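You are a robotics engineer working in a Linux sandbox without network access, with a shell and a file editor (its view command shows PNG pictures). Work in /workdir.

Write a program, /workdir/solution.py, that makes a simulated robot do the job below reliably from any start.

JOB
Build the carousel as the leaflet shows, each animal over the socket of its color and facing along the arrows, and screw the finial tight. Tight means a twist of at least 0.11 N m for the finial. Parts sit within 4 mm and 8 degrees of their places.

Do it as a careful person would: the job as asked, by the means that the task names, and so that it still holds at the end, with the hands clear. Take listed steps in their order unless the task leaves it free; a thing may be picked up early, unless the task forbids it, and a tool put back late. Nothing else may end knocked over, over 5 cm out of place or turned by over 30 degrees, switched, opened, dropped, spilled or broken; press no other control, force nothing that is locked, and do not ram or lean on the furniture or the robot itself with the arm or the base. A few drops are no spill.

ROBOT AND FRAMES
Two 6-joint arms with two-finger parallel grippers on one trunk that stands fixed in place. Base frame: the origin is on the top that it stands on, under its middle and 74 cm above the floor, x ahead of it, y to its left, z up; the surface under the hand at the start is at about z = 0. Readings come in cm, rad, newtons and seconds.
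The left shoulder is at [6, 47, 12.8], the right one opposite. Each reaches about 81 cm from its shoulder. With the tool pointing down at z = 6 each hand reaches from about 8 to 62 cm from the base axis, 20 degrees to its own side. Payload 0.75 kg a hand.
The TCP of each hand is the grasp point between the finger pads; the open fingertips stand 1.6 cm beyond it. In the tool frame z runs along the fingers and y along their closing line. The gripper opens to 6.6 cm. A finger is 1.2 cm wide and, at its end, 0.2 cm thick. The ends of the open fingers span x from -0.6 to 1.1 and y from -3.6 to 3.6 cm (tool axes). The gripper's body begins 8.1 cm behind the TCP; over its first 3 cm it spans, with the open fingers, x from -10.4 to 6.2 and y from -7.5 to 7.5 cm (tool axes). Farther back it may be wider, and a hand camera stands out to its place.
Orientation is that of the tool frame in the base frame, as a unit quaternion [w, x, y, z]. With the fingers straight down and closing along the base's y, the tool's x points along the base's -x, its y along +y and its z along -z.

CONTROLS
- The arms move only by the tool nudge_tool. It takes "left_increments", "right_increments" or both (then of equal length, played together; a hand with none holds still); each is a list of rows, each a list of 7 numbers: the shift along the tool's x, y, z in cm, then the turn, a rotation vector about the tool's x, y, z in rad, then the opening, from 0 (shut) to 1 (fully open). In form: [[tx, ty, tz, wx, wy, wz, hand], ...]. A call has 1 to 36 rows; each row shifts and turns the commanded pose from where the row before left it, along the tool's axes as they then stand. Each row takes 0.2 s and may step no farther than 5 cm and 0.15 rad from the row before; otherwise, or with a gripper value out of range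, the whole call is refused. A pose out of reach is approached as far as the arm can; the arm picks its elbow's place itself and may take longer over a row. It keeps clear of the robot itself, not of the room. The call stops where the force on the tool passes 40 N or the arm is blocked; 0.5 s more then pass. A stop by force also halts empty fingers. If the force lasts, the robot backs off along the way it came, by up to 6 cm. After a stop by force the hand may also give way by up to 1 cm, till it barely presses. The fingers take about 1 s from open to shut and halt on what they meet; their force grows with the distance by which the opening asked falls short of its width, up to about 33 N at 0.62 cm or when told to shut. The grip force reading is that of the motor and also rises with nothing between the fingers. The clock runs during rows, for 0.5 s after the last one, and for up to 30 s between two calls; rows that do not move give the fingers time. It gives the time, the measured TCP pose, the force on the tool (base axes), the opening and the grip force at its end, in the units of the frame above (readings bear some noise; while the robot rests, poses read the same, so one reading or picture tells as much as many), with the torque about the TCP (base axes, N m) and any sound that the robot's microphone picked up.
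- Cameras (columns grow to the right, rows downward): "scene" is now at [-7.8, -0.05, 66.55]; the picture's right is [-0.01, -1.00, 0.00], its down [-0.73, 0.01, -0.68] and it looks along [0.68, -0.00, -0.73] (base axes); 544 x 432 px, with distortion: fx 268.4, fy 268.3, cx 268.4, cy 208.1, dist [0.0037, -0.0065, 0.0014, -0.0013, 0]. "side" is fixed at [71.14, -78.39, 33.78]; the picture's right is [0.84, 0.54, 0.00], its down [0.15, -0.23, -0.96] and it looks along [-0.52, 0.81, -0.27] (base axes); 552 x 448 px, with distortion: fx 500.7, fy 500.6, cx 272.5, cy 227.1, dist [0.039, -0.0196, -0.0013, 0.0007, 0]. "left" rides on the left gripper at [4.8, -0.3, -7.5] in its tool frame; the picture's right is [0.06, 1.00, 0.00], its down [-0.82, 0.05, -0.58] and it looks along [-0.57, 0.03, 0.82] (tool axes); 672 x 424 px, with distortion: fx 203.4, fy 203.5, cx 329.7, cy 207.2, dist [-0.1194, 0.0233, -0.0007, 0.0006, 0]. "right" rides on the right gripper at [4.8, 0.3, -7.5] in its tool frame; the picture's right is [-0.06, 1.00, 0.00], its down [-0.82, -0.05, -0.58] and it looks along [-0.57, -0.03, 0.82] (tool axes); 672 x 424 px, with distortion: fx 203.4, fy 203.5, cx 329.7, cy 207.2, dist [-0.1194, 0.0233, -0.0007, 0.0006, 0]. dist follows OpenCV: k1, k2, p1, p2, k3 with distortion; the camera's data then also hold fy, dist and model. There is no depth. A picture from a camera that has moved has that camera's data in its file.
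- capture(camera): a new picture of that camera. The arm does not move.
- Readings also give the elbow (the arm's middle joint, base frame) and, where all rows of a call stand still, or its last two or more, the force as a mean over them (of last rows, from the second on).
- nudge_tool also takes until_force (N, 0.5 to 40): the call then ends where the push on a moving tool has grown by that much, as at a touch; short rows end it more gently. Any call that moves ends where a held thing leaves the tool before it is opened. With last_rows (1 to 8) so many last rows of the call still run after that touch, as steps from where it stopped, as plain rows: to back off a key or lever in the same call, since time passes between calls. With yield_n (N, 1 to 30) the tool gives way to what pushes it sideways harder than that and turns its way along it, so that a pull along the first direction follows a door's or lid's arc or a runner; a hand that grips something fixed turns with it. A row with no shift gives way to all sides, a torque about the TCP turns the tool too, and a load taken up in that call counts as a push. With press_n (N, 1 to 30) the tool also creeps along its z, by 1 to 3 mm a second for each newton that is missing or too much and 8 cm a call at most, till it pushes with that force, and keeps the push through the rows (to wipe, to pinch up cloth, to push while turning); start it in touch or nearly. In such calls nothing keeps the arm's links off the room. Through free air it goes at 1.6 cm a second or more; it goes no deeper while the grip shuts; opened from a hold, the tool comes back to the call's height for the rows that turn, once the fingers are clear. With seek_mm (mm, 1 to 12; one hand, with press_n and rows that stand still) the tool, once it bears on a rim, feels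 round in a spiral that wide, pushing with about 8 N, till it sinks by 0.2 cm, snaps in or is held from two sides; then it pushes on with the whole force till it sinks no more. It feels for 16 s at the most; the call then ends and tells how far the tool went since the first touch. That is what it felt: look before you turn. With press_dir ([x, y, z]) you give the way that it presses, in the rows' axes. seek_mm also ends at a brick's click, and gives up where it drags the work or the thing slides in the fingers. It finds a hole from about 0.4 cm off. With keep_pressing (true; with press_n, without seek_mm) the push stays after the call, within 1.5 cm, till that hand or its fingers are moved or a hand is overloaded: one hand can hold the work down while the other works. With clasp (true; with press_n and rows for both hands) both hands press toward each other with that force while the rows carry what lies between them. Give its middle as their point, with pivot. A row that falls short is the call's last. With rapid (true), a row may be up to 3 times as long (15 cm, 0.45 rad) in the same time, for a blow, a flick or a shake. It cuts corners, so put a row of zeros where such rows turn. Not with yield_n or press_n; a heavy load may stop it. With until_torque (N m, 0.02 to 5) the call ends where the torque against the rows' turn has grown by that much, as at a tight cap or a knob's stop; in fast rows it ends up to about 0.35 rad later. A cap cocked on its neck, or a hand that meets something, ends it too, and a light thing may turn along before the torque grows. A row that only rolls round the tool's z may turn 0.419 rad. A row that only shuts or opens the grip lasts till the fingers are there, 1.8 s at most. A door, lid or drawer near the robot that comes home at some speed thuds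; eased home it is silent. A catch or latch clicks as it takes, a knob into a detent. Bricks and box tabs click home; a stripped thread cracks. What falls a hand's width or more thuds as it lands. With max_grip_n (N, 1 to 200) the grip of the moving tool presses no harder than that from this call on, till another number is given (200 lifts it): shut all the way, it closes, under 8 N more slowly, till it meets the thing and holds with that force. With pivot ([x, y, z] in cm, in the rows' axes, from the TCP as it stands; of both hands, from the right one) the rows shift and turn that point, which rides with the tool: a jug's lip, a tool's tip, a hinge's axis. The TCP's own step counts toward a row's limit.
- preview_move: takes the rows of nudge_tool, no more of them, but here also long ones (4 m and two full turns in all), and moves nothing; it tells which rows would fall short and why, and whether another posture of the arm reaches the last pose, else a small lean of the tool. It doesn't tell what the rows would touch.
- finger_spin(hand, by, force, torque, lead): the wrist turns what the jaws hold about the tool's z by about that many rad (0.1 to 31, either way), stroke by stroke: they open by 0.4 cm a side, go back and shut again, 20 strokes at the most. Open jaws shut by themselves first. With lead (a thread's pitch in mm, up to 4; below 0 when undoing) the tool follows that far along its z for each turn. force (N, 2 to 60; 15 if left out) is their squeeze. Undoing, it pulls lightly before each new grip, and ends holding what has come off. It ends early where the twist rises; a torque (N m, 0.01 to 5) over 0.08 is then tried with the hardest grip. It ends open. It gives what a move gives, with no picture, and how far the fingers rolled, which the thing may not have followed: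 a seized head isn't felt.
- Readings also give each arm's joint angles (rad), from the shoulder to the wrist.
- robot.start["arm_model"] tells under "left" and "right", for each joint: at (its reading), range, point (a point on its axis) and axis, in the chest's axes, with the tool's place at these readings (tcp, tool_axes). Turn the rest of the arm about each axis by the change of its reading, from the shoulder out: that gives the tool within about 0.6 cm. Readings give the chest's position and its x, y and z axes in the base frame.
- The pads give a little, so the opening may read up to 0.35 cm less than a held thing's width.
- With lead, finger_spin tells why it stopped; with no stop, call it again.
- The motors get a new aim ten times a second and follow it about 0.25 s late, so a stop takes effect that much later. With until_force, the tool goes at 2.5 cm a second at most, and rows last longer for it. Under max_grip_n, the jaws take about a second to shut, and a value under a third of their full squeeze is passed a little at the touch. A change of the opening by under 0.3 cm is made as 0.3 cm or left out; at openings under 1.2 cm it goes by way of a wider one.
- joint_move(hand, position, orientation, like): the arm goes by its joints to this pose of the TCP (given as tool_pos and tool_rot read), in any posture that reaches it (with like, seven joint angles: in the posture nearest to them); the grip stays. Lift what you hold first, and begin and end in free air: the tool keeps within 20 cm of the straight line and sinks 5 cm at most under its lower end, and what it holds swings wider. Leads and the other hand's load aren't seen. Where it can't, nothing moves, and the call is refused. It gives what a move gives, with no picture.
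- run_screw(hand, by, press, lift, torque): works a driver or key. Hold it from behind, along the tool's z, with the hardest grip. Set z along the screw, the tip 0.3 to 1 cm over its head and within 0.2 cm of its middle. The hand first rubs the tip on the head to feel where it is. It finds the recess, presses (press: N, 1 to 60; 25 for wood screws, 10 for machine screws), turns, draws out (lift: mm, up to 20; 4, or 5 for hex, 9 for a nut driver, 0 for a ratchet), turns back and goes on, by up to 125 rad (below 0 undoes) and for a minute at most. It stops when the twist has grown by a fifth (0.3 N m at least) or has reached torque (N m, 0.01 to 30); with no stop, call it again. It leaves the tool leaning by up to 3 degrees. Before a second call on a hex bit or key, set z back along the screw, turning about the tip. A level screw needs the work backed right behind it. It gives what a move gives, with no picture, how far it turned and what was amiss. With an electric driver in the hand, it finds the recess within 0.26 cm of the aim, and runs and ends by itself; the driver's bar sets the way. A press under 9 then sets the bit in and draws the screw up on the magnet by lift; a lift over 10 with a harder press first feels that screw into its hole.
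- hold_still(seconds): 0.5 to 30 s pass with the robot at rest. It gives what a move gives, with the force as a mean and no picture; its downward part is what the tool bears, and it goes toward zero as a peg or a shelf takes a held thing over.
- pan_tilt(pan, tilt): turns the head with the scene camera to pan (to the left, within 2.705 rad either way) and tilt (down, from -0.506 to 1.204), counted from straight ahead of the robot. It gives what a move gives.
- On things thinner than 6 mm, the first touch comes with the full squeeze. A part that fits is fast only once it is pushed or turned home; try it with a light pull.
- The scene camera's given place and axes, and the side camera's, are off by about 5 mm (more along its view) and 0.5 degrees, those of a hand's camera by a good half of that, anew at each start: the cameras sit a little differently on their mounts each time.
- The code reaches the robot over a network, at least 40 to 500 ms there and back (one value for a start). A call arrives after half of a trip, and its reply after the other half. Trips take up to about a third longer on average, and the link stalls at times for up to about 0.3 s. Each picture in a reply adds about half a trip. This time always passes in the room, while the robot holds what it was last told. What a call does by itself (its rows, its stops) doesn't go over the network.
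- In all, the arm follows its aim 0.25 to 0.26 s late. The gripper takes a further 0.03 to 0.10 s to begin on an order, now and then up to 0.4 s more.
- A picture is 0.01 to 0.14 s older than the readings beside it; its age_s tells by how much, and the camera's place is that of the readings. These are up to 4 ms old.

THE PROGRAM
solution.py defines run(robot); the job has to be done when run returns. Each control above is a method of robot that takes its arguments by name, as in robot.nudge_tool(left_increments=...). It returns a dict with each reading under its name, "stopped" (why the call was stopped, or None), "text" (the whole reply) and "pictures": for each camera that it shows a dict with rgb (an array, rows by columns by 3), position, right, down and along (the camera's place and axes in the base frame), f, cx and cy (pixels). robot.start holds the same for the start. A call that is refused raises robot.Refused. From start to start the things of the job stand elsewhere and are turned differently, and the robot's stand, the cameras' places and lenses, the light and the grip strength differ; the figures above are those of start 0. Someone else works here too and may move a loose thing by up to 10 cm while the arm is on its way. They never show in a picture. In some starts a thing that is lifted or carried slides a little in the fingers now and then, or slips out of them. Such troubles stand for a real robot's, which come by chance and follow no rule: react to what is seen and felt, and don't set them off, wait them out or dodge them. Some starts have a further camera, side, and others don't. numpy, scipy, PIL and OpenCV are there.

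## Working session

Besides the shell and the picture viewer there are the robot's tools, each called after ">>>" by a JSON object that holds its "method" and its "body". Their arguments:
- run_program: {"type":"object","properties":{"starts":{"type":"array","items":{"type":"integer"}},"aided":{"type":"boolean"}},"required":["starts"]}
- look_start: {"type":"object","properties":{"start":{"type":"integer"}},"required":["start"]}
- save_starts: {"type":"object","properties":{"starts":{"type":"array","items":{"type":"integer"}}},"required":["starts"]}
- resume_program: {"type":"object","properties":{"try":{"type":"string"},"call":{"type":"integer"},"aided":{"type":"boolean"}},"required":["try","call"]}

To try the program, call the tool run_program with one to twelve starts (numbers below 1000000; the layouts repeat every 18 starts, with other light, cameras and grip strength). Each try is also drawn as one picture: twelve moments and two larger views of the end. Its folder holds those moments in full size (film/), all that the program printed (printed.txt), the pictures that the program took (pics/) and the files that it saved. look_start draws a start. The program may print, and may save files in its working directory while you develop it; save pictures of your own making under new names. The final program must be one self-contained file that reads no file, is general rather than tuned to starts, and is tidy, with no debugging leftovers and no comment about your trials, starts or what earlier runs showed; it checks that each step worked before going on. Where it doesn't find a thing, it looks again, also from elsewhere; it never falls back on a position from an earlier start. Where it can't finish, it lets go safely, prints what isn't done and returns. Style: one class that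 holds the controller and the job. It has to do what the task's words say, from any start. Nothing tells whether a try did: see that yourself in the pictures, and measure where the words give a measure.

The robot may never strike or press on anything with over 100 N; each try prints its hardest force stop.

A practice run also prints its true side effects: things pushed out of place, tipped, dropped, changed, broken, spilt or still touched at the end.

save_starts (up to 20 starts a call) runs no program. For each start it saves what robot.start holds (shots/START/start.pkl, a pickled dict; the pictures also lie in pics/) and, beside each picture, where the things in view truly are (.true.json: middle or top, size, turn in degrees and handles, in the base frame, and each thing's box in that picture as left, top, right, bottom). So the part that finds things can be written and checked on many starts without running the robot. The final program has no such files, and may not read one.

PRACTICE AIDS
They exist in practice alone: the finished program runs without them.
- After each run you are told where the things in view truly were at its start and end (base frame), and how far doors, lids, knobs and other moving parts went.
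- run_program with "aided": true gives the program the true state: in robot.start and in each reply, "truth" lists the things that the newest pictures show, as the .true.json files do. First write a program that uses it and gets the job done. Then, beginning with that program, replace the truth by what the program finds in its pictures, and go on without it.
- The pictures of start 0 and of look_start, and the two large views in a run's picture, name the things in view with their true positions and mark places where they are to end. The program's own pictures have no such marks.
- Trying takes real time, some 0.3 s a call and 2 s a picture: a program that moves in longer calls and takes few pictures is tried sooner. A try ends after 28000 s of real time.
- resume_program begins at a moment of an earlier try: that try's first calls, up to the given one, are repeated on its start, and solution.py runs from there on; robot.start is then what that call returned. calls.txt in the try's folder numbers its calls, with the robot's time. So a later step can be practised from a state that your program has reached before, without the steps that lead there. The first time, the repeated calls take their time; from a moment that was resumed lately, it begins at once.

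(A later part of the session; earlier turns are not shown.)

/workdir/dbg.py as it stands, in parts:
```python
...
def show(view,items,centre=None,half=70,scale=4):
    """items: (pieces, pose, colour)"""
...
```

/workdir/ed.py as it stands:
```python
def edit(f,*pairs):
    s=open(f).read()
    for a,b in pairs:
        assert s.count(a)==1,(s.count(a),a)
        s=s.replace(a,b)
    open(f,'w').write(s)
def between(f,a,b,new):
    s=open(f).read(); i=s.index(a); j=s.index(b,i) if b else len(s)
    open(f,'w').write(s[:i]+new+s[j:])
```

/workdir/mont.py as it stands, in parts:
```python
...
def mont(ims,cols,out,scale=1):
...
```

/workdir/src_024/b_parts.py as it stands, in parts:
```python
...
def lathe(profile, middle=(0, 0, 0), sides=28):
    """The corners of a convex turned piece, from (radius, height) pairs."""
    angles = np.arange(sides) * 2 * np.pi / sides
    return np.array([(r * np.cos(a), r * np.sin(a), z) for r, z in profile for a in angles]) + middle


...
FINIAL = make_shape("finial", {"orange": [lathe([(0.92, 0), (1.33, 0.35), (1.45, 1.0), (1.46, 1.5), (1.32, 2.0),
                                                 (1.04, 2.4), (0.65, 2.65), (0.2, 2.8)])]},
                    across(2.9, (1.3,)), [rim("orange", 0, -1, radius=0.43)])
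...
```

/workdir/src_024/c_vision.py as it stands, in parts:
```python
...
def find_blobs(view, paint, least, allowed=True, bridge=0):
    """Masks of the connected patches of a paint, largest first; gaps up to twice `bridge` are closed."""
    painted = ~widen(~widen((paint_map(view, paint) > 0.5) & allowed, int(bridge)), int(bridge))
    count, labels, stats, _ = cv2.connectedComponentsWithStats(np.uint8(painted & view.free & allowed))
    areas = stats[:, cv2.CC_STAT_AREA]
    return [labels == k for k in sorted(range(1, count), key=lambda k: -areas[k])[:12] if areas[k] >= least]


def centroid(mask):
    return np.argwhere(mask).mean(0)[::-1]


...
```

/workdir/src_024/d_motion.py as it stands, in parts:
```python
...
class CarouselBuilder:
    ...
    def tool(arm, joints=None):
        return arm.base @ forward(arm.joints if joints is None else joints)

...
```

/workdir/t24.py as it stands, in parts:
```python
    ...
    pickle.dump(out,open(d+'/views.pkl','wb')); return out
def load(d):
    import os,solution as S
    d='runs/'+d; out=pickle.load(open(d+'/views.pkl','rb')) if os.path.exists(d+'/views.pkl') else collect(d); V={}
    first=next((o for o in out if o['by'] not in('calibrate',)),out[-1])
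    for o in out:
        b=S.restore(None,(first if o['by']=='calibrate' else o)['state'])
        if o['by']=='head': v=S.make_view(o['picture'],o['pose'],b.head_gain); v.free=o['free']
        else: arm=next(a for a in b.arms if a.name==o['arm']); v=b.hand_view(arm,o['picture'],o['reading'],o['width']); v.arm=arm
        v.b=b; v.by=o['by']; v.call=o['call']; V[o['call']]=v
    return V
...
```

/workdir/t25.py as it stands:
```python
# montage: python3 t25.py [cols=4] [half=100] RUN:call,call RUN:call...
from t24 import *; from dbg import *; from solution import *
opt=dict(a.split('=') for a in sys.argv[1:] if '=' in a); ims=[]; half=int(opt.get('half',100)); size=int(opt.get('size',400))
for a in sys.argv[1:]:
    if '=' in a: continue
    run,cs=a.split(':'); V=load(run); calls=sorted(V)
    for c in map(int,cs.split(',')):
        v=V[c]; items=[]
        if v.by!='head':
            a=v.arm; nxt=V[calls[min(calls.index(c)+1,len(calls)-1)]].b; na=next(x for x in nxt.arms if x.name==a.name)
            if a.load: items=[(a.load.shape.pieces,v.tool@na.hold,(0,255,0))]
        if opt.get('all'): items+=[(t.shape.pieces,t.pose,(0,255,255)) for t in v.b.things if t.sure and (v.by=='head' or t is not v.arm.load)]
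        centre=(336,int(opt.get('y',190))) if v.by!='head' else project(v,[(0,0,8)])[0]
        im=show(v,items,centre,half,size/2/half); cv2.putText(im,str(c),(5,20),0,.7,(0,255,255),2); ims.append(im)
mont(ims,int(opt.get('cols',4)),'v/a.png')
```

```bash
cd /workdir && cat > t50.py <<'EOF'
# crops round the finial in all views between calls: RUN:a-b ...
from t24 import *; from dbg import *; from solution import *
ims=[]; size=170
for a in sys.argv[1:]:
    run,r=a.split(':'); V=load(run); calls=sorted(V)
    for rr in r.split(','):
      lo,hi=map(int,rr.split('-'))
      for c in calls:
        v=V[c]
        if not lo<=c<=hi or v.by=='head': continue
        B=find_blobs(v,'orange',150)
        if not B: continue
        ctr=centroid(B[0]); half=int(max(30,np.sqrt(B[0].sum())*.9))
        nb=V[calls[min(calls.index(c)+1,len(calls)-1)]].b; na=next(x for x in nb.arms if x.name==v.arm.name)
        pose=v.tool@na.hold if v.arm.load else next((t.pose for t in V[min(k for k in calls if k>hi)].b.things if t.shape is FINIAL),None)
        im=show(v,[] if pose is None else [([FINIAL.rims[0].points],pose,(255,255,0)),([lathe([(.03,2.8)])],pose,(0,255,0))],ctr,half,size/2/half); im=cv2.resize(im,(size,size))
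        cv2.putText(im,'%s:%d %s'%(run[9:],c,v.by[:5]),(3,14),0,.5,(0,255,255),1); ims.append(im)
mont(ims,8,'v/a.png')
EOF
python3 t50.py 024_start1:776-779,783-788,794-801,852-855 024_start7:992-997,1003-1012 024_start13:572-578,775-784,832-832,836-841
```

```text
bash:  7298 Killed                     python3 t50.py 024_start1:776-779,783-788,794-801,852-855 024_start7:992-997,1003-1012 024_start13:572-578,775-784,832-832,836-841
```

View /workdir/v/a.png

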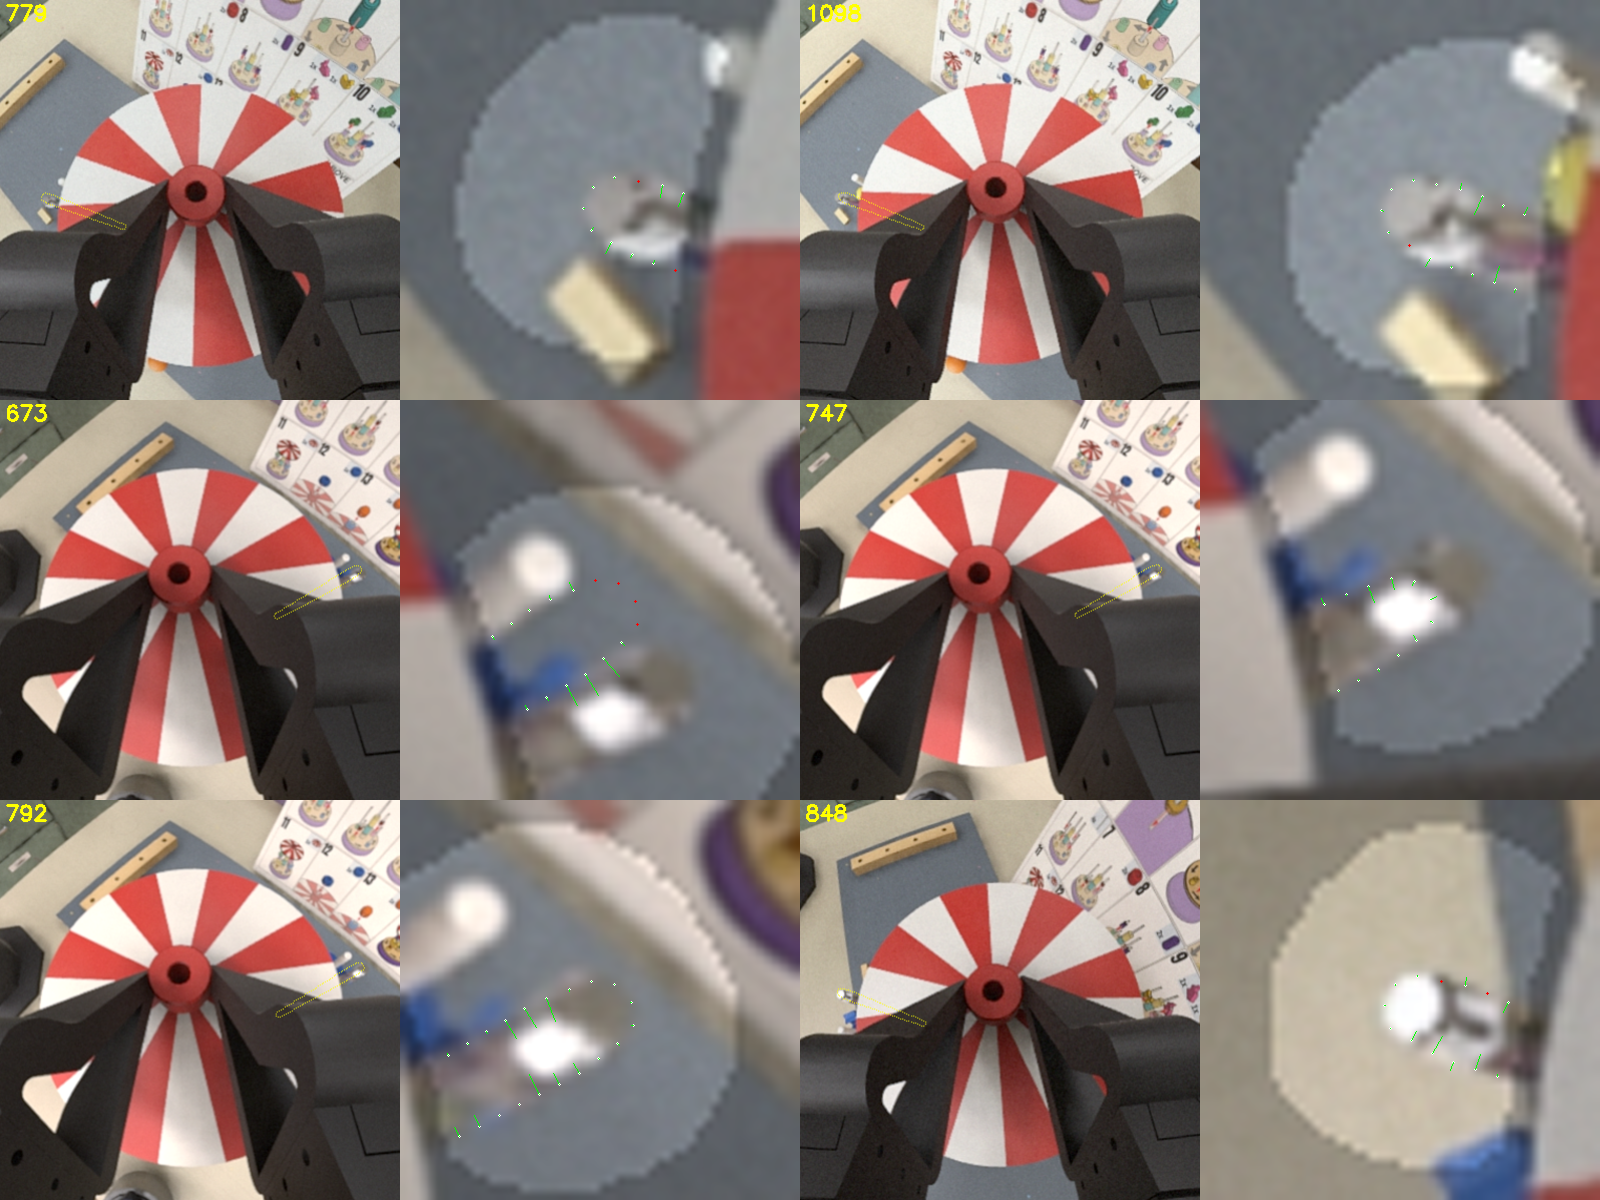

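```bash
cd /workdir && python3 - <<'EOF'
from ed import *
edit('t24.py',("def load(d):","def load(d,keep=lambda c:True):"),("    for o in out:\n        b=S.restore","    for o in out:\n        if not keep(o['call']): continue\n        b=S.restore"))
edit('t50.py',("run,r=a.split(':'); V=load(run);","run,r=a.split(':'); R=[tuple(map(int,rr.split('-'))) for rr in r.split(',')]; V=load(run,lambda c:any(l<=c<=h+25 for l,h in R));"))
edit('t25.py',("V=load(run);","V=load(run,lambda c:any(0<=c-int(k)<=25 for k in cs.split(',')));"))
EOF
rm -f runs/022*/views.pkl; rm v/a.png; python3 t50.py 024_start1:776-779,783-788,794-801,852-855 024_start7:992-997,1003-1012 024_start13:572-578,775-784,832-832,836-841
```

```text
(no output)
```

View /workdir/v/a.png

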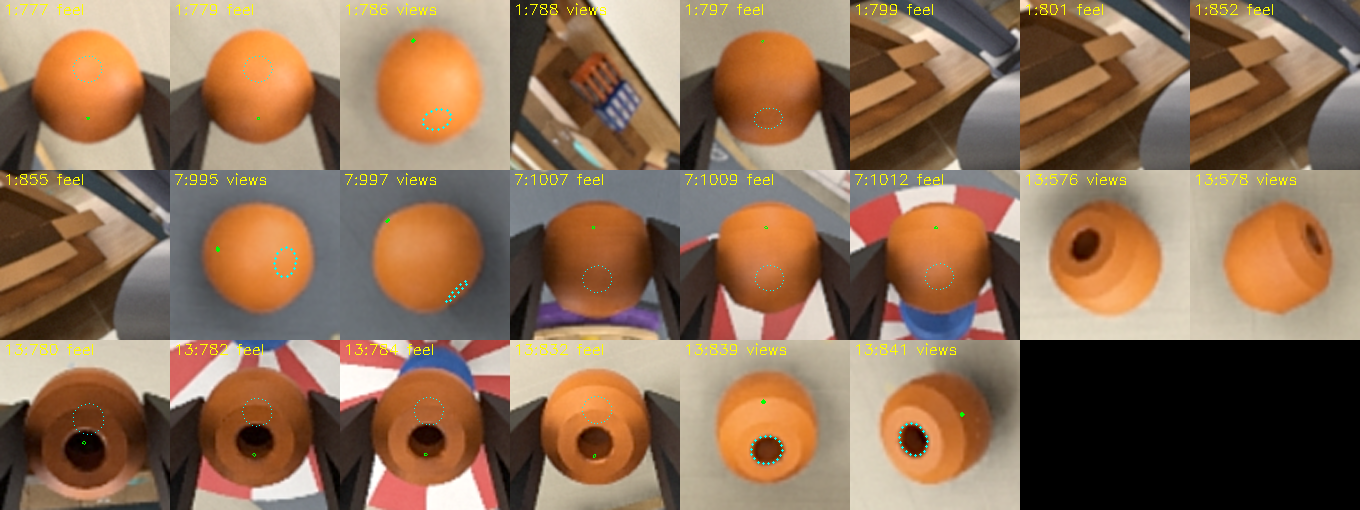

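```bash
cd /workdir && cat t27.py | head -20; python3 t27.py 024_start1 870 894 | cut -c1-170; grep -h -A8 "^-- finial" runs/02[34]*/trace.txt | grep "enter" | cut -c1-200; ls runs/024_start1/film
```

```text
# log listing: python3 t27.py RUN a b
import pickle,sys,numpy as np
from scipy.spatial.transform import Rotation as R
np.set_printoptions(precision=2,suppress=True,linewidth=200)
st,log=pickle.load(open('runs/%s/log.pkl'%sys.argv[1],'rb')); base=int(sys.argv[4]) if len(sys.argv)>4 else 0
for i,(n,k,x) in enumerate(log,1+base):
    if not int(sys.argv[2])<=i<=int(sys.argv[3]): continue
    if isinstance(x,str): print(i,n,x); continue
    if n=='capture': print(i,'capture',k); continue
    h='left' if 'left_increments' in k or k.get('hand')=='left' else 'right'
    print(i,n[:6],h[0],len(k.get(h+'_increments',[])),'t%.0f'%x['clock'],np.array(x[h+'_tool_pos']),'F',np.array(x[h+'_force']).round(0),'T',np.array(x[h+'_torque']),'w %.2f g %.0f'%(x[h+'_width'],x[h+'_finger_force']),x['stopped'] or '',x.get('sound',''), x['text'][:150] if 'out of' in x['text'] or 'short' in x['text'] else '')
870 nudge_ r 5 t1496 [35.84  3.36 22.96] F [ 8.  6. -1.] T [0.11 0.09 0.15] w 2.76 g 24   
871 nudge_ r 5 t1498 [35.68  3.25 22.96] F [ 2.  2. -1.] T [0.12 0.11 0.13] w 2.76 g 24   
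872 nudge_ r 12 t1501 [35.93  3.43 21.69] F [-8. -7.  8.] T [-0.02 -0.05 -0.09] w 2.76 g 24   
873 nudge_ r 12 t1504 [35.2   2.86 21.2 ] F [ 6.  7. -3.] T [ 0.09 -0.05  0.13] w 2.76 g 24   
874 nudge_ r 4 t1505 [35.15  2.69 22.14] F [ 5.  5. -3.] T [0.08 0.01 0.02] w 2.76 g 24   
875 nudge_ r 11 t1508 [36.09  3.36 23.28] F [-8. -6. -1.] T [ 0.06  0.03 -0.1 ] w 2.76 g 24   
876 nudge_ r 2 t1510 [36.07  3.47 22.21] F [2. 1. 2.] T [-0.12 -0.04  0.21] w 2.76 g 24   
877 nudge_ r 5 t1511 [35.88  3.52 21.7 ] F [ 0. -0.  4.] T [0.13 0.13 0.14] w 2.76 g 24   
878 nudge_ r 4 t1513 [35.9   3.7  21.68] F [-0. -2.  9.] T [0.22 0.19 0.16] w 2.76 g 24   
879 nudge_ r 4 t1515 [35.8   3.56 20.89] F [-4. -5. -0.] T [ 0.04  0.09 -0.1 ] w 0.76 g 24 stopped in row 4 (right hand): the held thing left the tool; the commanded pose
880 joint_ r 0 t1516 [35.8   3.56 20.9 ] F [9. 7. 3.] T [0.04 0.21 0.2 ] w 0.76 g 24   
881 nudge_ r 3 t1517 [35.72  3.29 21.25] F [  1.   2. -13.] T [ 0.06 -0.02 -0.22] w 0.72 g 24   
882 nudge_ r 5 t1519 [35.09  2.65 21.38] F [-10.  -9.  -4.] T [0.02 0.05 0.03] w 0.72 g 24 stopped in row 4 (right hand): the force on the tool passed its limit at 40 N (
883 joint_ r 0 t1520 [35.13  2.74 21.53] F [ -4.  -3. -11.] T [ 0.09 -0.06 -0.16] w 0.70 g 24   
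884 nudge_ r 3 t1521 [35.2   2.84 23.49] F [  6.   5. -13.] T [ 0.12  0.02 -0.16] w 0.70 g 24   
885 nudge_ r 3 t1522 [35.09  2.   21.36] F [-8. -6. -3.] T [ 0.04 -0.04 -0.16] w 0.72 g 24 stopped in row 3 (right hand): the force on the tool passed its limit at 40 N (
886 joint_ r 0 t1523 [35.06  2.08 21.36] F [13. 11. -8.] T [-0.07 -0.04  0.19] w 0.70 g 24   
887 nudge_ r 3 t1525 [35.25  2.07 22.68] F [ 13.  12. -18.] T [ 0.14 -0.07 -0.19] w 0.70 g 24   
888 nudge_ r 26 t1527 [31.86  2.6  21.98] F [ 2.  1. -2.] T [-0.22  0.07  0.19] w 0.72 g 24 stopped in row 5 (right hand): the force on the tool passed its limit at 40 N 
889 joint_ r 0 t1528 [32.13  2.5  21.96] F [ 13.  12. -10.] T [-0.2  -0.02 -0.03] w 0.70 g 24   
890 nudge_ r 3 t1530 [31.61  2.67 23.54] F [ 14.  14. -15.] T [ 0.05  0.   -0.13] w 0.70 g 24   
891 nudge_ r 24 t1532 [25.67  2.84 22.44] F [-2. -0. -2.] T [-0.23 -0.01  0.11] w 0.76 g 24 stopped in row 6 (right hand): the force on the tool passed its limit at 40 N 
892 joint_ r 0 t1533 [25.61  2.78 24.75] F [5. 6. 0.] T [-0.15 -0.05  0.15] w 0.00 g 18   
893 nudge_ r 2 t1534 [25.32  2.74 27.14] F [-1. -1. -4.] T [ 0.15 -0.01 -0.13] w 0.00 g 18   
894 nudge_ r 2 t1536 [25.05  2.42 30.31] F [-5. -8. -4.] T [ 0.    0.01 -0.02] w 0.00 g 18   
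  enter True [-0.7 0.8 1.8] [-0.7 1.8 2.3]
  enter True [-0.3 1.5 2.0] [-0.6 2.5 1.8]
  enter True [-1.1 0.6 1.7] [-2.2 3.3 2.8]
  enter True [-1.2 0.2 3.1] [-1.1 1.1 3.1]
  enter True [-1.6 -0.9 2.3] [-2.1 -1.4 1.8]
  enter True [-0.4 0.7 3.1] [-2.0 -1.0 12.8] [-0.5 -2.1 2.9] [-2.2 -3.7 3.3]
  enter False [-0.3 -0.5 4.5] [-2.3 -5.3 17.2] [0.6 1.6 4.2] [0.1 0.5 11.4] [1.2 2.6 1.9] [1.3 -0.3 9.4] [0.3 1.5 -2.5] [-1.0 -1.2 3.5] [2.1 0.3 -1.9] [0.3 -0.4 5.1]
  enter True [-1.1 1.1 2.4] [-2.2 2.2 2.7]
  enter False [-0.3 -0.6 4.5] [-1.9 -3.0 16.2] [0.4 -0.3 4.5] [-1.0 -2.1 18.4] [-0.5 1.9 4.6] [-1.0 1.5 14.3] [-1.1 0.0 4.5] [-2.3 -5.0 17.9] [-0.6 -0.4 4.5] [1.1 -2.5 16.7]
  enter True [0.5 -0.9 3.3] [-0.6 -3.5 14.6] [-2.0 -0.3 3.2] [-4.1 -0.7 3.1]
  enter True [1.0 0.1 2.3] [-0.1 -1.0 1.7]
  enter True [-0.2 0.6 2.2] [-0.2 2.1 2.0]
  enter True [-0.1 0.2 1.6] [-0.6 1.9 4.4]
  enter True [-1.2 0.1 3.1] [-2.2 0.3 2.9]
  enter True [-2.0 0.3 5.7] [-3.9 -1.7 11.1] [2.7 1.2 6.6] [4.2 0.8 8.6]
  enter True [-0.8 1.5 1.9] [-2.1 3.9 3.2]
00_0s.png
01_87s.png
02_186s.png
03_339s.png
04_579s.png
05_741s.png
06_901s.png
07_1100s.png
08_1345s.png
09_1541s.png
10_1562s.png
11_1585s.png
```

```bash
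cd /workdir && ls src && wc src/* && cat src/a_geom.py src/b_parts.py
```

```text
a_geom.py
b_parts.py
c_vision.py
d_motion.py
e_find.py
f_plan.py
g_work.py
z_run.py
   133    598   4437 src/a_geom.py
   232   1839  13982 src/b_parts.py
   375   2548  19233 src/c_vision.py
   346   2327  19787 src/d_motion.py
   195   1394  12105 src/e_find.py
   141   1172   9602 src/f_plan.py
   417   2581  22602 src/g_work.py
     8      9    126 src/z_run.py
  1847  12468 101874 total
"""Builds the toy carousel with two arms, guided by the head and hand cameras.

Lengths are in cm and angles in rad. Poses are 4x4 matrices, alone or in stacks.
"""
from collections import Counter
from contextlib import suppress
from functools import cache
from itertools import chain, product
from types import SimpleNamespace

import cv2
import numpy as np
from scipy.optimize import least_squares
from scipy.spatial import ConvexHull
from scipy.spatial.transform import Rotation

# ------------------------------------------------------------------ geometry

X, Y, Z = 0, 1, 2
DEG = np.pi / 180
UP = np.array([0.0, 0.0, 1.0])


def turn(axis, angle):
    angle = np.asarray(angle, float)
    pose = np.tile(np.eye(4), angle.shape + (1, 1))
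    i, j = (axis + 1) % 3, (axis + 2) % 3
    pose[..., i, i] = pose[..., j, j] = np.cos(angle)
    pose[..., j, i] = np.sin(angle)
    pose[..., i, j] = -np.sin(angle)
    return pose


def shift(offset):
    offset = np.asarray(offset, float)
    pose = np.tile(np.eye(4), offset.shape[:-1] + (1, 1))
    pose[..., :3, 3] = offset
    return pose


def twist(step):
    """The pose given by a shift and a rotation vector."""
    pose = shift(step[:3])
    pose[:3, :3] = Rotation.from_rotvec(step[3:6]).as_matrix()
    return pose


def untwist(pose):
    return np.r_[pose[:3, 3], Rotation.from_matrix(pose[:3, :3]).as_rotvec()]


def inverse(pose):
    result = np.array(pose)
    result[..., :3, :3] = np.swapaxes(pose[..., :3, :3], -1, -2)
    result[..., :3, 3:] = -result[..., :3, :3] @ pose[..., :3, 3:]
    return result


def carry(pose, points):
    return np.asarray(points, float) @ np.swapaxes(pose[..., :3, :3], -1, -2) + pose[..., None, :3, 3]


def spot_of(pose, point):
    return pose[..., :3, :3] @ np.asarray(point, float) + pose[..., :3, 3]


def length(vectors):
    return np.linalg.norm(vectors, axis=-1)


def unit(vectors):
    return vectors / (length(vectors)[..., None] + 1e-12)


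def wrap(angle):
    return (angle + np.pi) % (2 * np.pi) - np.pi


def heading(vector):
    return np.arctan2(vector[..., 1], vector[..., 0])


def lean_of(pose):
    return np.arccos(np.clip(pose[..., 2, 2], -1, 1))


def aim(azimuth, tilt, roll=np.pi):
    """A tool pointing down, then tilted toward an azimuth. At roll pi the camera is on top."""
    return turn(Z, azimuth) @ turn(Y, np.pi - np.asarray(tilt)) @ turn(Z, roll)


# ---------------------------------------------------------------- kinematics

UPPER_ARM, FOREARM, HAND = (5.955, 0, 30), 30.0, 19.99
UPPER_LENGTH, UPPER_BEND = np.hypot(5.955, 30), np.arctan2(5.955, 30)
LOWEST = np.array([-3.05, -1.81, 0.035, -3.05, 0.12, -3.05])
HIGHEST = np.array([3.05, 1.22, 3.1, 3.05, 2.199, 3.05])
WRIST_REACH = 60.0
CAMERA_MOUNT = {"left": shift([4.75, -0.28, -7.54]) @ turn(Z, -3.46 * DEG) @ turn(Y, -35 * DEG) @ turn(Z, 90 * DEG),
                "right": shift([4.75, 0.28, -7.54]) @ turn(Z, 3.46 * DEG) @ turn(Y, -35 * DEG) @ turn(Z, 90 * DEG)}


def forward(joints):
    """The tool's pose, counted from the shoulder."""
    q = np.moveaxis(joints, -1, 0)
    return (turn(Z, q[0]) @ turn(Y, q[1]) @ shift(UPPER_ARM) @ turn(Y, q[2]) @ shift(FOREARM * UP)
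            @ turn(Z, q[3]) @ turn(Y, q[4]) @ turn(Z, q[5]) @ shift(HAND * UP))


def bend(radius, height):
    """Shoulder and elbow angles that bring the wrist to a radius and a height."""
    cosine = (radius ** 2 + height ** 2 - UPPER_LENGTH ** 2 - FOREARM ** 2) / (2 * UPPER_LENGTH * FOREARM)
    elbow = np.arccos(np.clip(cosine, -1, 1))
    inner = np.arctan2(FOREARM * np.sin(elbow), UPPER_LENGTH + FOREARM * np.cos(elbow))
    return np.arctan2(radius, height) - inner - UPPER_BEND, elbow + UPPER_BEND


def unbend(joints):
    """The wrist's radius and height."""
    upper, fore = joints[..., 1] + UPPER_BEND, joints[..., 1] + joints[..., 2]
    return UPPER_LENGTH * np.sin(upper) + FOREARM * np.sin(fore), UPPER_LENGTH * np.cos(upper) + FOREARM * np.cos(fore)


def backward(pose):
    """Joint angles for a tool pose counted from the shoulder; a pose out of reach stretches the arm."""
    wrist = spot_of(pose, -HAND * UP)
    waist = heading(wrist)
    shoulder, elbow = bend(length(wrist[..., :2]), wrist[..., 2])
    rest = inverse(turn(Z, waist) @ turn(Y, shoulder + elbow)) @ pose
    return np.stack([waist, shoulder, elbow, heading(rest[..., :3, 2]), lean_of(rest),
                     np.arctan2(rest[..., 2, 1], -rest[..., 2, 0])], -1)


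# ------------------------------------------------------------------- the kit
# The world's origin lies on the table under the mast, with the axes of the work board.
# A part's origin is the lower end of its bore, with z along the bore and x toward an animal's nose.

BOARD_TOP, BASE_TOP, MAST_TOP = 1.2, 3.4, 20.3
SOCKET_CIRCLE, SOCKET_FLOOR, SOCKET_TOP, BORE = 5.8, 0.8, 2.2, 0.475
SOCKET_PAINTS = ("blue", "pink", "green", "yellow")


def lathe(profile, middle=(0, 0, 0), sides=28):
    """The corners of a convex turned piece, from (radius, height) pairs."""
    angles = np.arange(sides) * 2 * np.pi / sides
    return np.array([(r * np.cos(a), r * np.sin(a), z) for r, z in profile for a in angles]) + middle


def barrel(radius, height, chamfer, sides=28):
    return lathe([(radius - chamfer, 0), (radius, chamfer), (radius, height - chamfer), (radius - chamfer, height)], sides=sides)


def slab(profile, thickness=1.6):
    return np.array([(x, y, z) for x, z in profile for y in (-thickness / 2, thickness / 2)])


def block(low, high):
    return np.array(list(product(*zip(low, high))), float)


def solid(corners, rounded=False, pose=np.eye(4)):
    """The box or upright cylinder around some corners, for keeping clear of them."""
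    low, high = corners.min(0), corners.max(0)
    return SimpleNamespace(pose=pose @ shift((low + high) / 2), half=(high - low) / 2, rounded=rounded)


def rim(paint, height, facing, middle=(0, 0, 0), radius=BORE, beyond=None):
    """The edge of a bore that opens upward (facing 1) or downward (-1); `beyond` is the height of its other end."""
    ring = lathe([(radius, 0)], middle, 24)
    return SimpleNamespace(paint=paint, facing=facing, points=ring + np.outer(height, UP),
                           beyond=None if beyond is None else ring + np.outer(beyond, UP))


def through(paint, height):
    """Both edges of a bore that runs right through a part."""
    return [rim(paint, 0, -1, beyond=height), rim(paint, height, 1, beyond=0)]


def make_shape(name, coats, grips=(), rims=(), rounded=True, two_ended=False, patch=None, count=1):
    """`coats` lists the convex pieces by paint; a grip is a width, its middle, its direction and a cost."""
    pieces = [piece for coat in coats.values() for piece in coat]
    corners = np.concatenate(pieces)
    return SimpleNamespace(name=name, count=count, area=ConvexHull(corners).area / 4 if grips else 0,
                           coats=coats, patch=patch or next(iter(coats)), pieces=pieces, corners=corners,
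                           middle=(corners.min(0) + corners.max(0)) / 2, height=corners[:, 2].max(),
                           radius=length(corners[:, :2]).max(), grips=grips, rims=rims, rounded=rounded,
                           two_ended=two_ended)


def across(width, heights):
    """Grips across the bore, the better the earlier."""
    return [(width, (0, 0, height), np.eye(4), 0.15 * k) for k, height in enumerate(heights)]


def spool(name, paint, radius, height, chamfer, heights, **traits):
    return make_shape(name, {paint: [barrel(radius, height, chamfer)]}, across(2 * radius, heights),
                      through(paint, height), two_ended=True, **traits)


def animal(name, paint, profile, pieces, ends):
    """A figure sawn to a profile; `ends` are pairs of profile points by which it can be taken while it lies flat."""
    profile, grips = np.array(profile), across(1.6, (1.5, 2.0))
    for first, second in np.array(ends):
        (x, z), (dx, dz) = (first + second) / 2, second - first
        grips.append((np.hypot(dx, dz), (x, 0, z), turn(Y, -np.arctan2(dz, dx)) @ turn(Z, np.pi / 2), 2.5))
    back = profile[(np.abs(profile[:, 0]) < 1.3) & (profile[:, 1] > 2) & (profile[:, 1] < 3.1)]
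    top = np.interp(lathe([(BORE, 0)], sides=24)[:, 0], *back[back[:, 0].argsort()].T)
    return make_shape(name, {paint: [slab(profile[list(piece)]) for piece in pieces]}, grips,
                      through(paint, top), rounded=False)


def socket_spot(paint):
    return spot_of(turn(Z, SOCKET_PAINTS.index(paint) * np.pi / 2), (SOCKET_CIRCLE, 0, 0))


BOARD = make_shape("board", {"board": [block((-12, -42, BOARD_TOP), (19, 42, BOARD_TOP))]})
BASE = make_shape("base", {"purple": [lathe([(8.5, BOARD_TOP), (8.5, 2.6), (1.6, BASE_TOP)], sides=64)]})
MAST = make_shape("mast", {"steel": [lathe([(0.4, BASE_TOP), (0.4, 19.6), (0.3, MAST_TOP)])]})
WASHER = spool("washer", "brass", 1.6, 0.4, 0.08, (0.2,), patch="yellow")
PLATFORM = make_shape("platform", {"wood": [barrel(8.2, SOCKET_FLOOR, 0.1, 64), lathe([(1.4, SOCKET_FLOOR), (1.4, 3.0)])],
                                   **{paint: [lathe([(1.0, SOCKET_FLOOR), (1.0, SOCKET_TOP)], socket_spot(paint))]
                                      for paint in SOCKET_PAINTS}}, across(2.8, (2.1,)),
                      [*through("wood", 3.0), *(rim(paint, SOCKET_TOP, 1, socket_spot(paint), 0.42) for paint in SOCKET_PAINTS)])
SOCKETS = {paint: make_shape("socket", {paint: [lathe([(1.0, SOCKET_FLOOR), (1.0, SOCKET_TOP)])]},
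                             rims=[rim(paint, SOCKET_TOP, 1, radius=0.42)]) for paint in SOCKET_PAINTS}
TEAL_DRUM = spool("teal drum", "teal", 1.5, 3.6, 0.15, (1.8, 2.6, 1.0))
YELLOW_DRUM = spool("yellow drum", "yellow", 1.5, 3.6, 0.15, (1.8, 2.6, 1.0))
POLE = make_shape("pole", {"white": [barrel(0.4, 9.2, 0.1)]}, across(0.8, (6.0, 7.5, 4.6)), two_ended=True, count=4)
SHORT_BEAD = spool("short bead", "red", 0.95, 1.2, 0.25, (0.6, 0.85), count=2)
LONG_BEAD = spool("long bead", "purple", 0.95, 2.8, 0.2, (1.4, 2.0), count=2)
CANOPY = make_shape("canopy", {"striped": [lathe([(8.8, 0), (8.8, 0.85), (1.3, 2.6)], sides=48)],
                               "red": [lathe([(1.3, 2.6), (1.3, 4.2)])]},
                    across(2.6, (3.5, 3.8)), through("red", 4.2), patch="red")
RING = spool("crown ring", "blue", 1.4, 1.2, 0.2, (0.6, 0.85))
FINIAL = make_shape("finial", {"orange": [lathe([(0.92, 0), (1.33, 0.35), (1.45, 1.0), (1.46, 1.5), (1.32, 2.0),
                                                 (1.04, 2.4), (0.65, 2.65), (0.2, 2.8)])]},
                    across(2.9, (1.3,)), [rim("orange", 0, -1, radius=0.43)])
RABBIT = animal("rabbit", "pink",
                [(-1.8, 0), (1.55, 0), (1.7, 1.3), (2.45, 1.55), (2.5, 2.0), (2.2, 2.35), (1.9, 2.65), (1.55, 3.8), (1.1, 3.8),
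                 (1.0, 2.65), (0.6, 2.2), (-0.8, 2.35), (-1.65, 1.75), (-2.1, 1.2), (-2.6, 1.1), (-2.6, 0.6), (-2.05, 0.5)],
                [(0, 1, 2, 10, 11, 12, 13, 16), (2, 3, 4, 5, 6, 9, 10), (6, 7, 8, 9), (13, 14, 15, 16)],
                [((-2.6, 1.3), (2.5, 1.3)), ((-0.3, 0), (-0.3, 2.35))])
DUCK = animal("duck", "yellow",
              [(-1.6, 0), (1.4, 0), (2.1, 0.65), (2.05, 1.45), (1.65, 2.05), (2.05, 2.55), (2.55, 2.75), (2.05, 3.1), (1.85, 3.5),
               (1.2, 3.7), (0.7, 3.3), (0.75, 2.15), (-1.25, 2.1), (-2.3, 2.5), (-2.55, 2.5), (-2.35, 0.8)],
              [(0, 1, 2, 3, 4, 11, 12, 15), (4, 5, 7, 8, 9, 10, 11), (5, 6, 7), (12, 13, 14, 15)],
              [((-2.55, 2.4), (2.55, 2.4)), ((-0.4, 0), (-0.4, 2.15))])
WHALE = animal("whale", "blue",
               [(-1.0, 0), (1.95, 0), (2.6, 0.6), (2.55, 1.75), (1.95, 2.55), (0.8, 2.75), (-0.65, 2.25), (-1.4, 1.6), (-1.75, 2.05),
                (-1.4, 2.9), (-2.05, 2.8), (-2.55, 3.0), (-2.45, 2.05), (-2.05, 0.65)],
               [(0, 1, 2, 3, 4, 5, 6, 7, 13), (7, 8, 12, 13), (8, 10, 11, 12), (8, 9, 10)],
               [((-2.55, 1.8), (2.6, 1.8)), ((0.9, 0), (0.9, 2.75))])
SNAIL = animal("snail", "green",
               [(-2.35, 0), (1.85, 0), (2.25, 0.45), (2.25, 1.6), (2.65, 1.95), (2.45, 2.45), (1.7, 2.55), (1.45, 2.05), (1.5, 1.05),
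                (1.2, 0.85), (1.0, 2.1), (0.4, 2.9), (-0.5, 3.05), (-1.45, 2.55), (-1.8, 1.55), (-1.65, 0.45)],
               [(9, 10, 11, 12, 13, 14, 15), (0, 1, 2, 8, 9, 15), (2, 3, 7, 8), (3, 4, 5, 6, 7)],
               [((-1.8, 1.8), (2.65, 1.8)), ((-0.3, 0), (-0.3, 3.05))])
SMALL_PARTS = (WASHER, TEAL_DRUM, YELLOW_DRUM, SHORT_BEAD, LONG_BEAD, RABBIT, DUCK, SNAIL, WHALE, RING, FINIAL)
PARTS = (*SMALL_PARTS, PLATFORM, CANOPY, POLE)
LEAFLET = carry(shift([20.8, 0, 0]) @ turn(Y, -60 * DEG), list(product(np.linspace(0, 30, 7), np.linspace(-21, 22, 9), (-0.5, 0))))
WASHER_SPOT = (-8.5, 12.5, 2.0)
RACK_SPOTS = [(x, 36.5, BOARD_TOP) for x in (-5.5, 0.5, 6.5, 12.5)]
FLOORS = [solid(block((-99, -99, -9), (99, 99, 0))), solid(block((-12, -42, -1), (19, 42, BOARD_TOP)))]
FIXTURES = [solid(lathe([(8.5, 0), (8.5, 2.9)]), True), solid(lathe([(5, 0), (5, BASE_TOP)]), True), solid(MAST.corners, True),
            solid(block((-7.6, 35.3, 0), (14.6, 37.7, 3.2))), solid(block((-9.1, 10.2, 0), (-7.9, 14.8, 2.0))),
            solid(block((0, -21, -0.5), (30, 22, 0)), pose=shift([20.8, 0, 0]) @ turn(Y, -60 * DEG)),
            *(solid(block((8.3, -2, 0), (9.6, 2, 2.2)), pose=turn(Z, k * np.pi / 2 + np.pi / 4)) for k in range(4))]

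# ---------------------------------------------------------------- the gripper

# sections of a finger: z, x from and to, y from and to (counted from half the opening)
FINGER = np.array([(-8.0, -2.5, 2.8, 0.7, 3.0), (-6.0, -2.5, 2.8, 0.7, 2.6), (-4.0, -1.9, 2.1, 0.55, 1.8),
                   (-2.0, -1.25, 1.6, 0.3, 1.1), (0.0, -0.6, 1.1, 0.05, 0.4), (1.6, -0.25, 0.9, 0.0, 0.22)])
WIDEST = 6.6


def finger_balls():
    balls = []
    for z in (1.48, 0.9, 0.3, -0.4, -1.2, -2.1, -3.1, -4.2, -5.5, -7.0):
        back, front, inner, outer = (np.interp(z, FINGER[:, 0], FINGER[:, k]) for k in range(1, 5))
        radius = (outer - inner) / 2
        count = 3 if z > 0.5 else 4
        balls += [(x, inner + radius, z, radius) for x in np.linspace(back + radius, front - radius, count)]
    return np.array(balls)


FINGER_BALLS = finger_balls()
BODY_BALLS = np.array([(x, y, -9.8, 2.1) for x in (-1.6, 1.6) for y in np.linspace(-6.1, 6.1, 6)]
                      + [(4.8, y, z, 1.6) for y in (-0.4, 0.4) for z in (-7.7, -9.5)]
                      + [(x, y, z, 1.6) for x in (-7, -10.1) for y in (-1.1, 1.1) for z in (-10.5, -12.6)]
                      + [(-4.5, 0, -12, 2.5)] + [(0, 0, z, 4.2) for z in (-13, -16.5, -20)])


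def hand_balls(opening):
    """Balls (x, y, z, radius) that cover the gripper."""
    finger = FINGER_BALLS + [0, opening / 2, 0, 0]
    return np.concatenate([finger, finger * [1, -1, 1, 1], BODY_BALLS])


def finger_pieces(opening):
    rings = [np.array([(x, y + opening / 2, z) for x in (back, front) for y in (inner, outer)])
             for z, back, front, inner, outer in FINGER]
    return [np.concatenate(pair) * [1, side, 1] for pair in zip(rings, rings[1:]) for side in (1, -1)]


def distance(solids, points, horizon=9.0):
    """How far points are from the solids, up to a horizon."""
    flat = points.reshape(-1, 3)
    nearest = np.full(len(flat), horizon)
    low, high = flat.min(0, initial=np.inf), flat.max(0, initial=-np.inf)
    for body in solids:
        middle, extent = body.pose[:3, 3], np.abs(body.pose[:3, :3]) @ body.half + horizon
        if np.all((middle + extent > low) & (middle - extent < high)):
            near = np.flatnonzero(np.abs(flat[:, 1] - middle[1]) < extent[1])
            near = near[(np.abs(flat[near, 0] - middle[0]) < extent[0]) & (np.abs(flat[near, 2] - middle[2]) < extent[2])]
            local = np.abs((flat[near] - middle) @ body.pose[:3, :3])
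            gaps = np.c_[length(local[:, :2]), local[:, 2]] - body.half[::2] if body.rounded else local - body.half
            nearest[near] = np.minimum(nearest[near], length(np.maximum(gaps, 0)) + np.minimum(gaps.max(1), 0))
    return nearest.reshape(points.shape[:-1])


# points between the pads (x and z of the tool), each with its cost
PINCHES = ((0.35, 1.0, 0.0), (0.3, 0.35, 0.1), (0.35, 1.25, 0.5), (0.05, 1.4, 2.5), (0.6, 1.4, 2.5))
SLACK = 1.3  # how much wider than a part the fingers open


@cache
def holds_of(name):
    """The ways to hold a part: its pose in the tool's frame, the width held, a cost, and a cost for threading it so."""
    shape = next(shape for shape in PARTS if shape.name == name)
    tilts = np.arange(-90, 90, 7.5) * DEG if shape.two_ended else np.arange(-180, 180, 7.5) * DEG
    sides = np.arange(24) * 15 * DEG if shape is PLATFORM else (0,) if shape.rounded else (0, np.pi)
    hulls = [ConvexHull(piece).equations for piece in shape.pieces]
    found = []
    for (width, middle, way, cost), (x, z, extra), side in product(shape.grips, PINCHES[:5 if shape is WASHER else 3], sides):
        tools, balls = shift(middle) @ way @ aim(side, tilts) @ shift([-x, 0, -z]), hand_balls(width + 0.2)
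        points = carry(tools, balls[:, :3])
        gaps = np.min([(points @ hull[:, :3].T + hull[:, 3]).max(2) for hull in hulls], 0) - balls[:, 3]
        for tool in tools[np.all(gaps > np.where(balls[:, 2] < -8, 0.5, 0.0), 1)]:
            slant = np.arccos(unit(spot_of(tool, (4.75, 0, -7.54)))[2]) / DEG
            found.append((inverse(tool), width, cost + extra, ((slant - 10) / 12) ** 2 + 6 * (cost > 1) if slant < 42 else np.inf))
    return SimpleNamespace(**dict(zip(("poses", "widths", "costs", "threading"), map(np.array, zip(*found)))))


def twins(shape):
    """The turns of a part that leave it the same."""
    if not shape.rounded or shape is PLATFORM:
        return np.eye(4)[None]
    spins = turn(Z, np.arange(24) * 15 * DEG)
    return np.r_[spins, shift(shape.height * UP) @ turn(Y, np.pi) @ spins] if shape.two_ended else spins


def misplacement(shape, pose, seat):
    """How far a part is from a seat: sideways, upward, and by what angle."""
    gap = spot_of(pose, shape.middle) - spot_of(seat, shape.middle)
    if not shape.rounded:
        angle = length(untwist(inverse(seat) @ pose)[3:])
    else:
        angle = np.arccos(min(1.0, abs(pose[2, 2]))) if shape.two_ended else lean_of(pose)
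    return length(gap[:2]), gap[2], angle


def sits(shape, pose, seat):
    aside, above, angle = misplacement(shape, pose, seat)
    return aside < 0.7 and above < 0.6 and angle < (8 if shape.rounded else 5) * DEG
```

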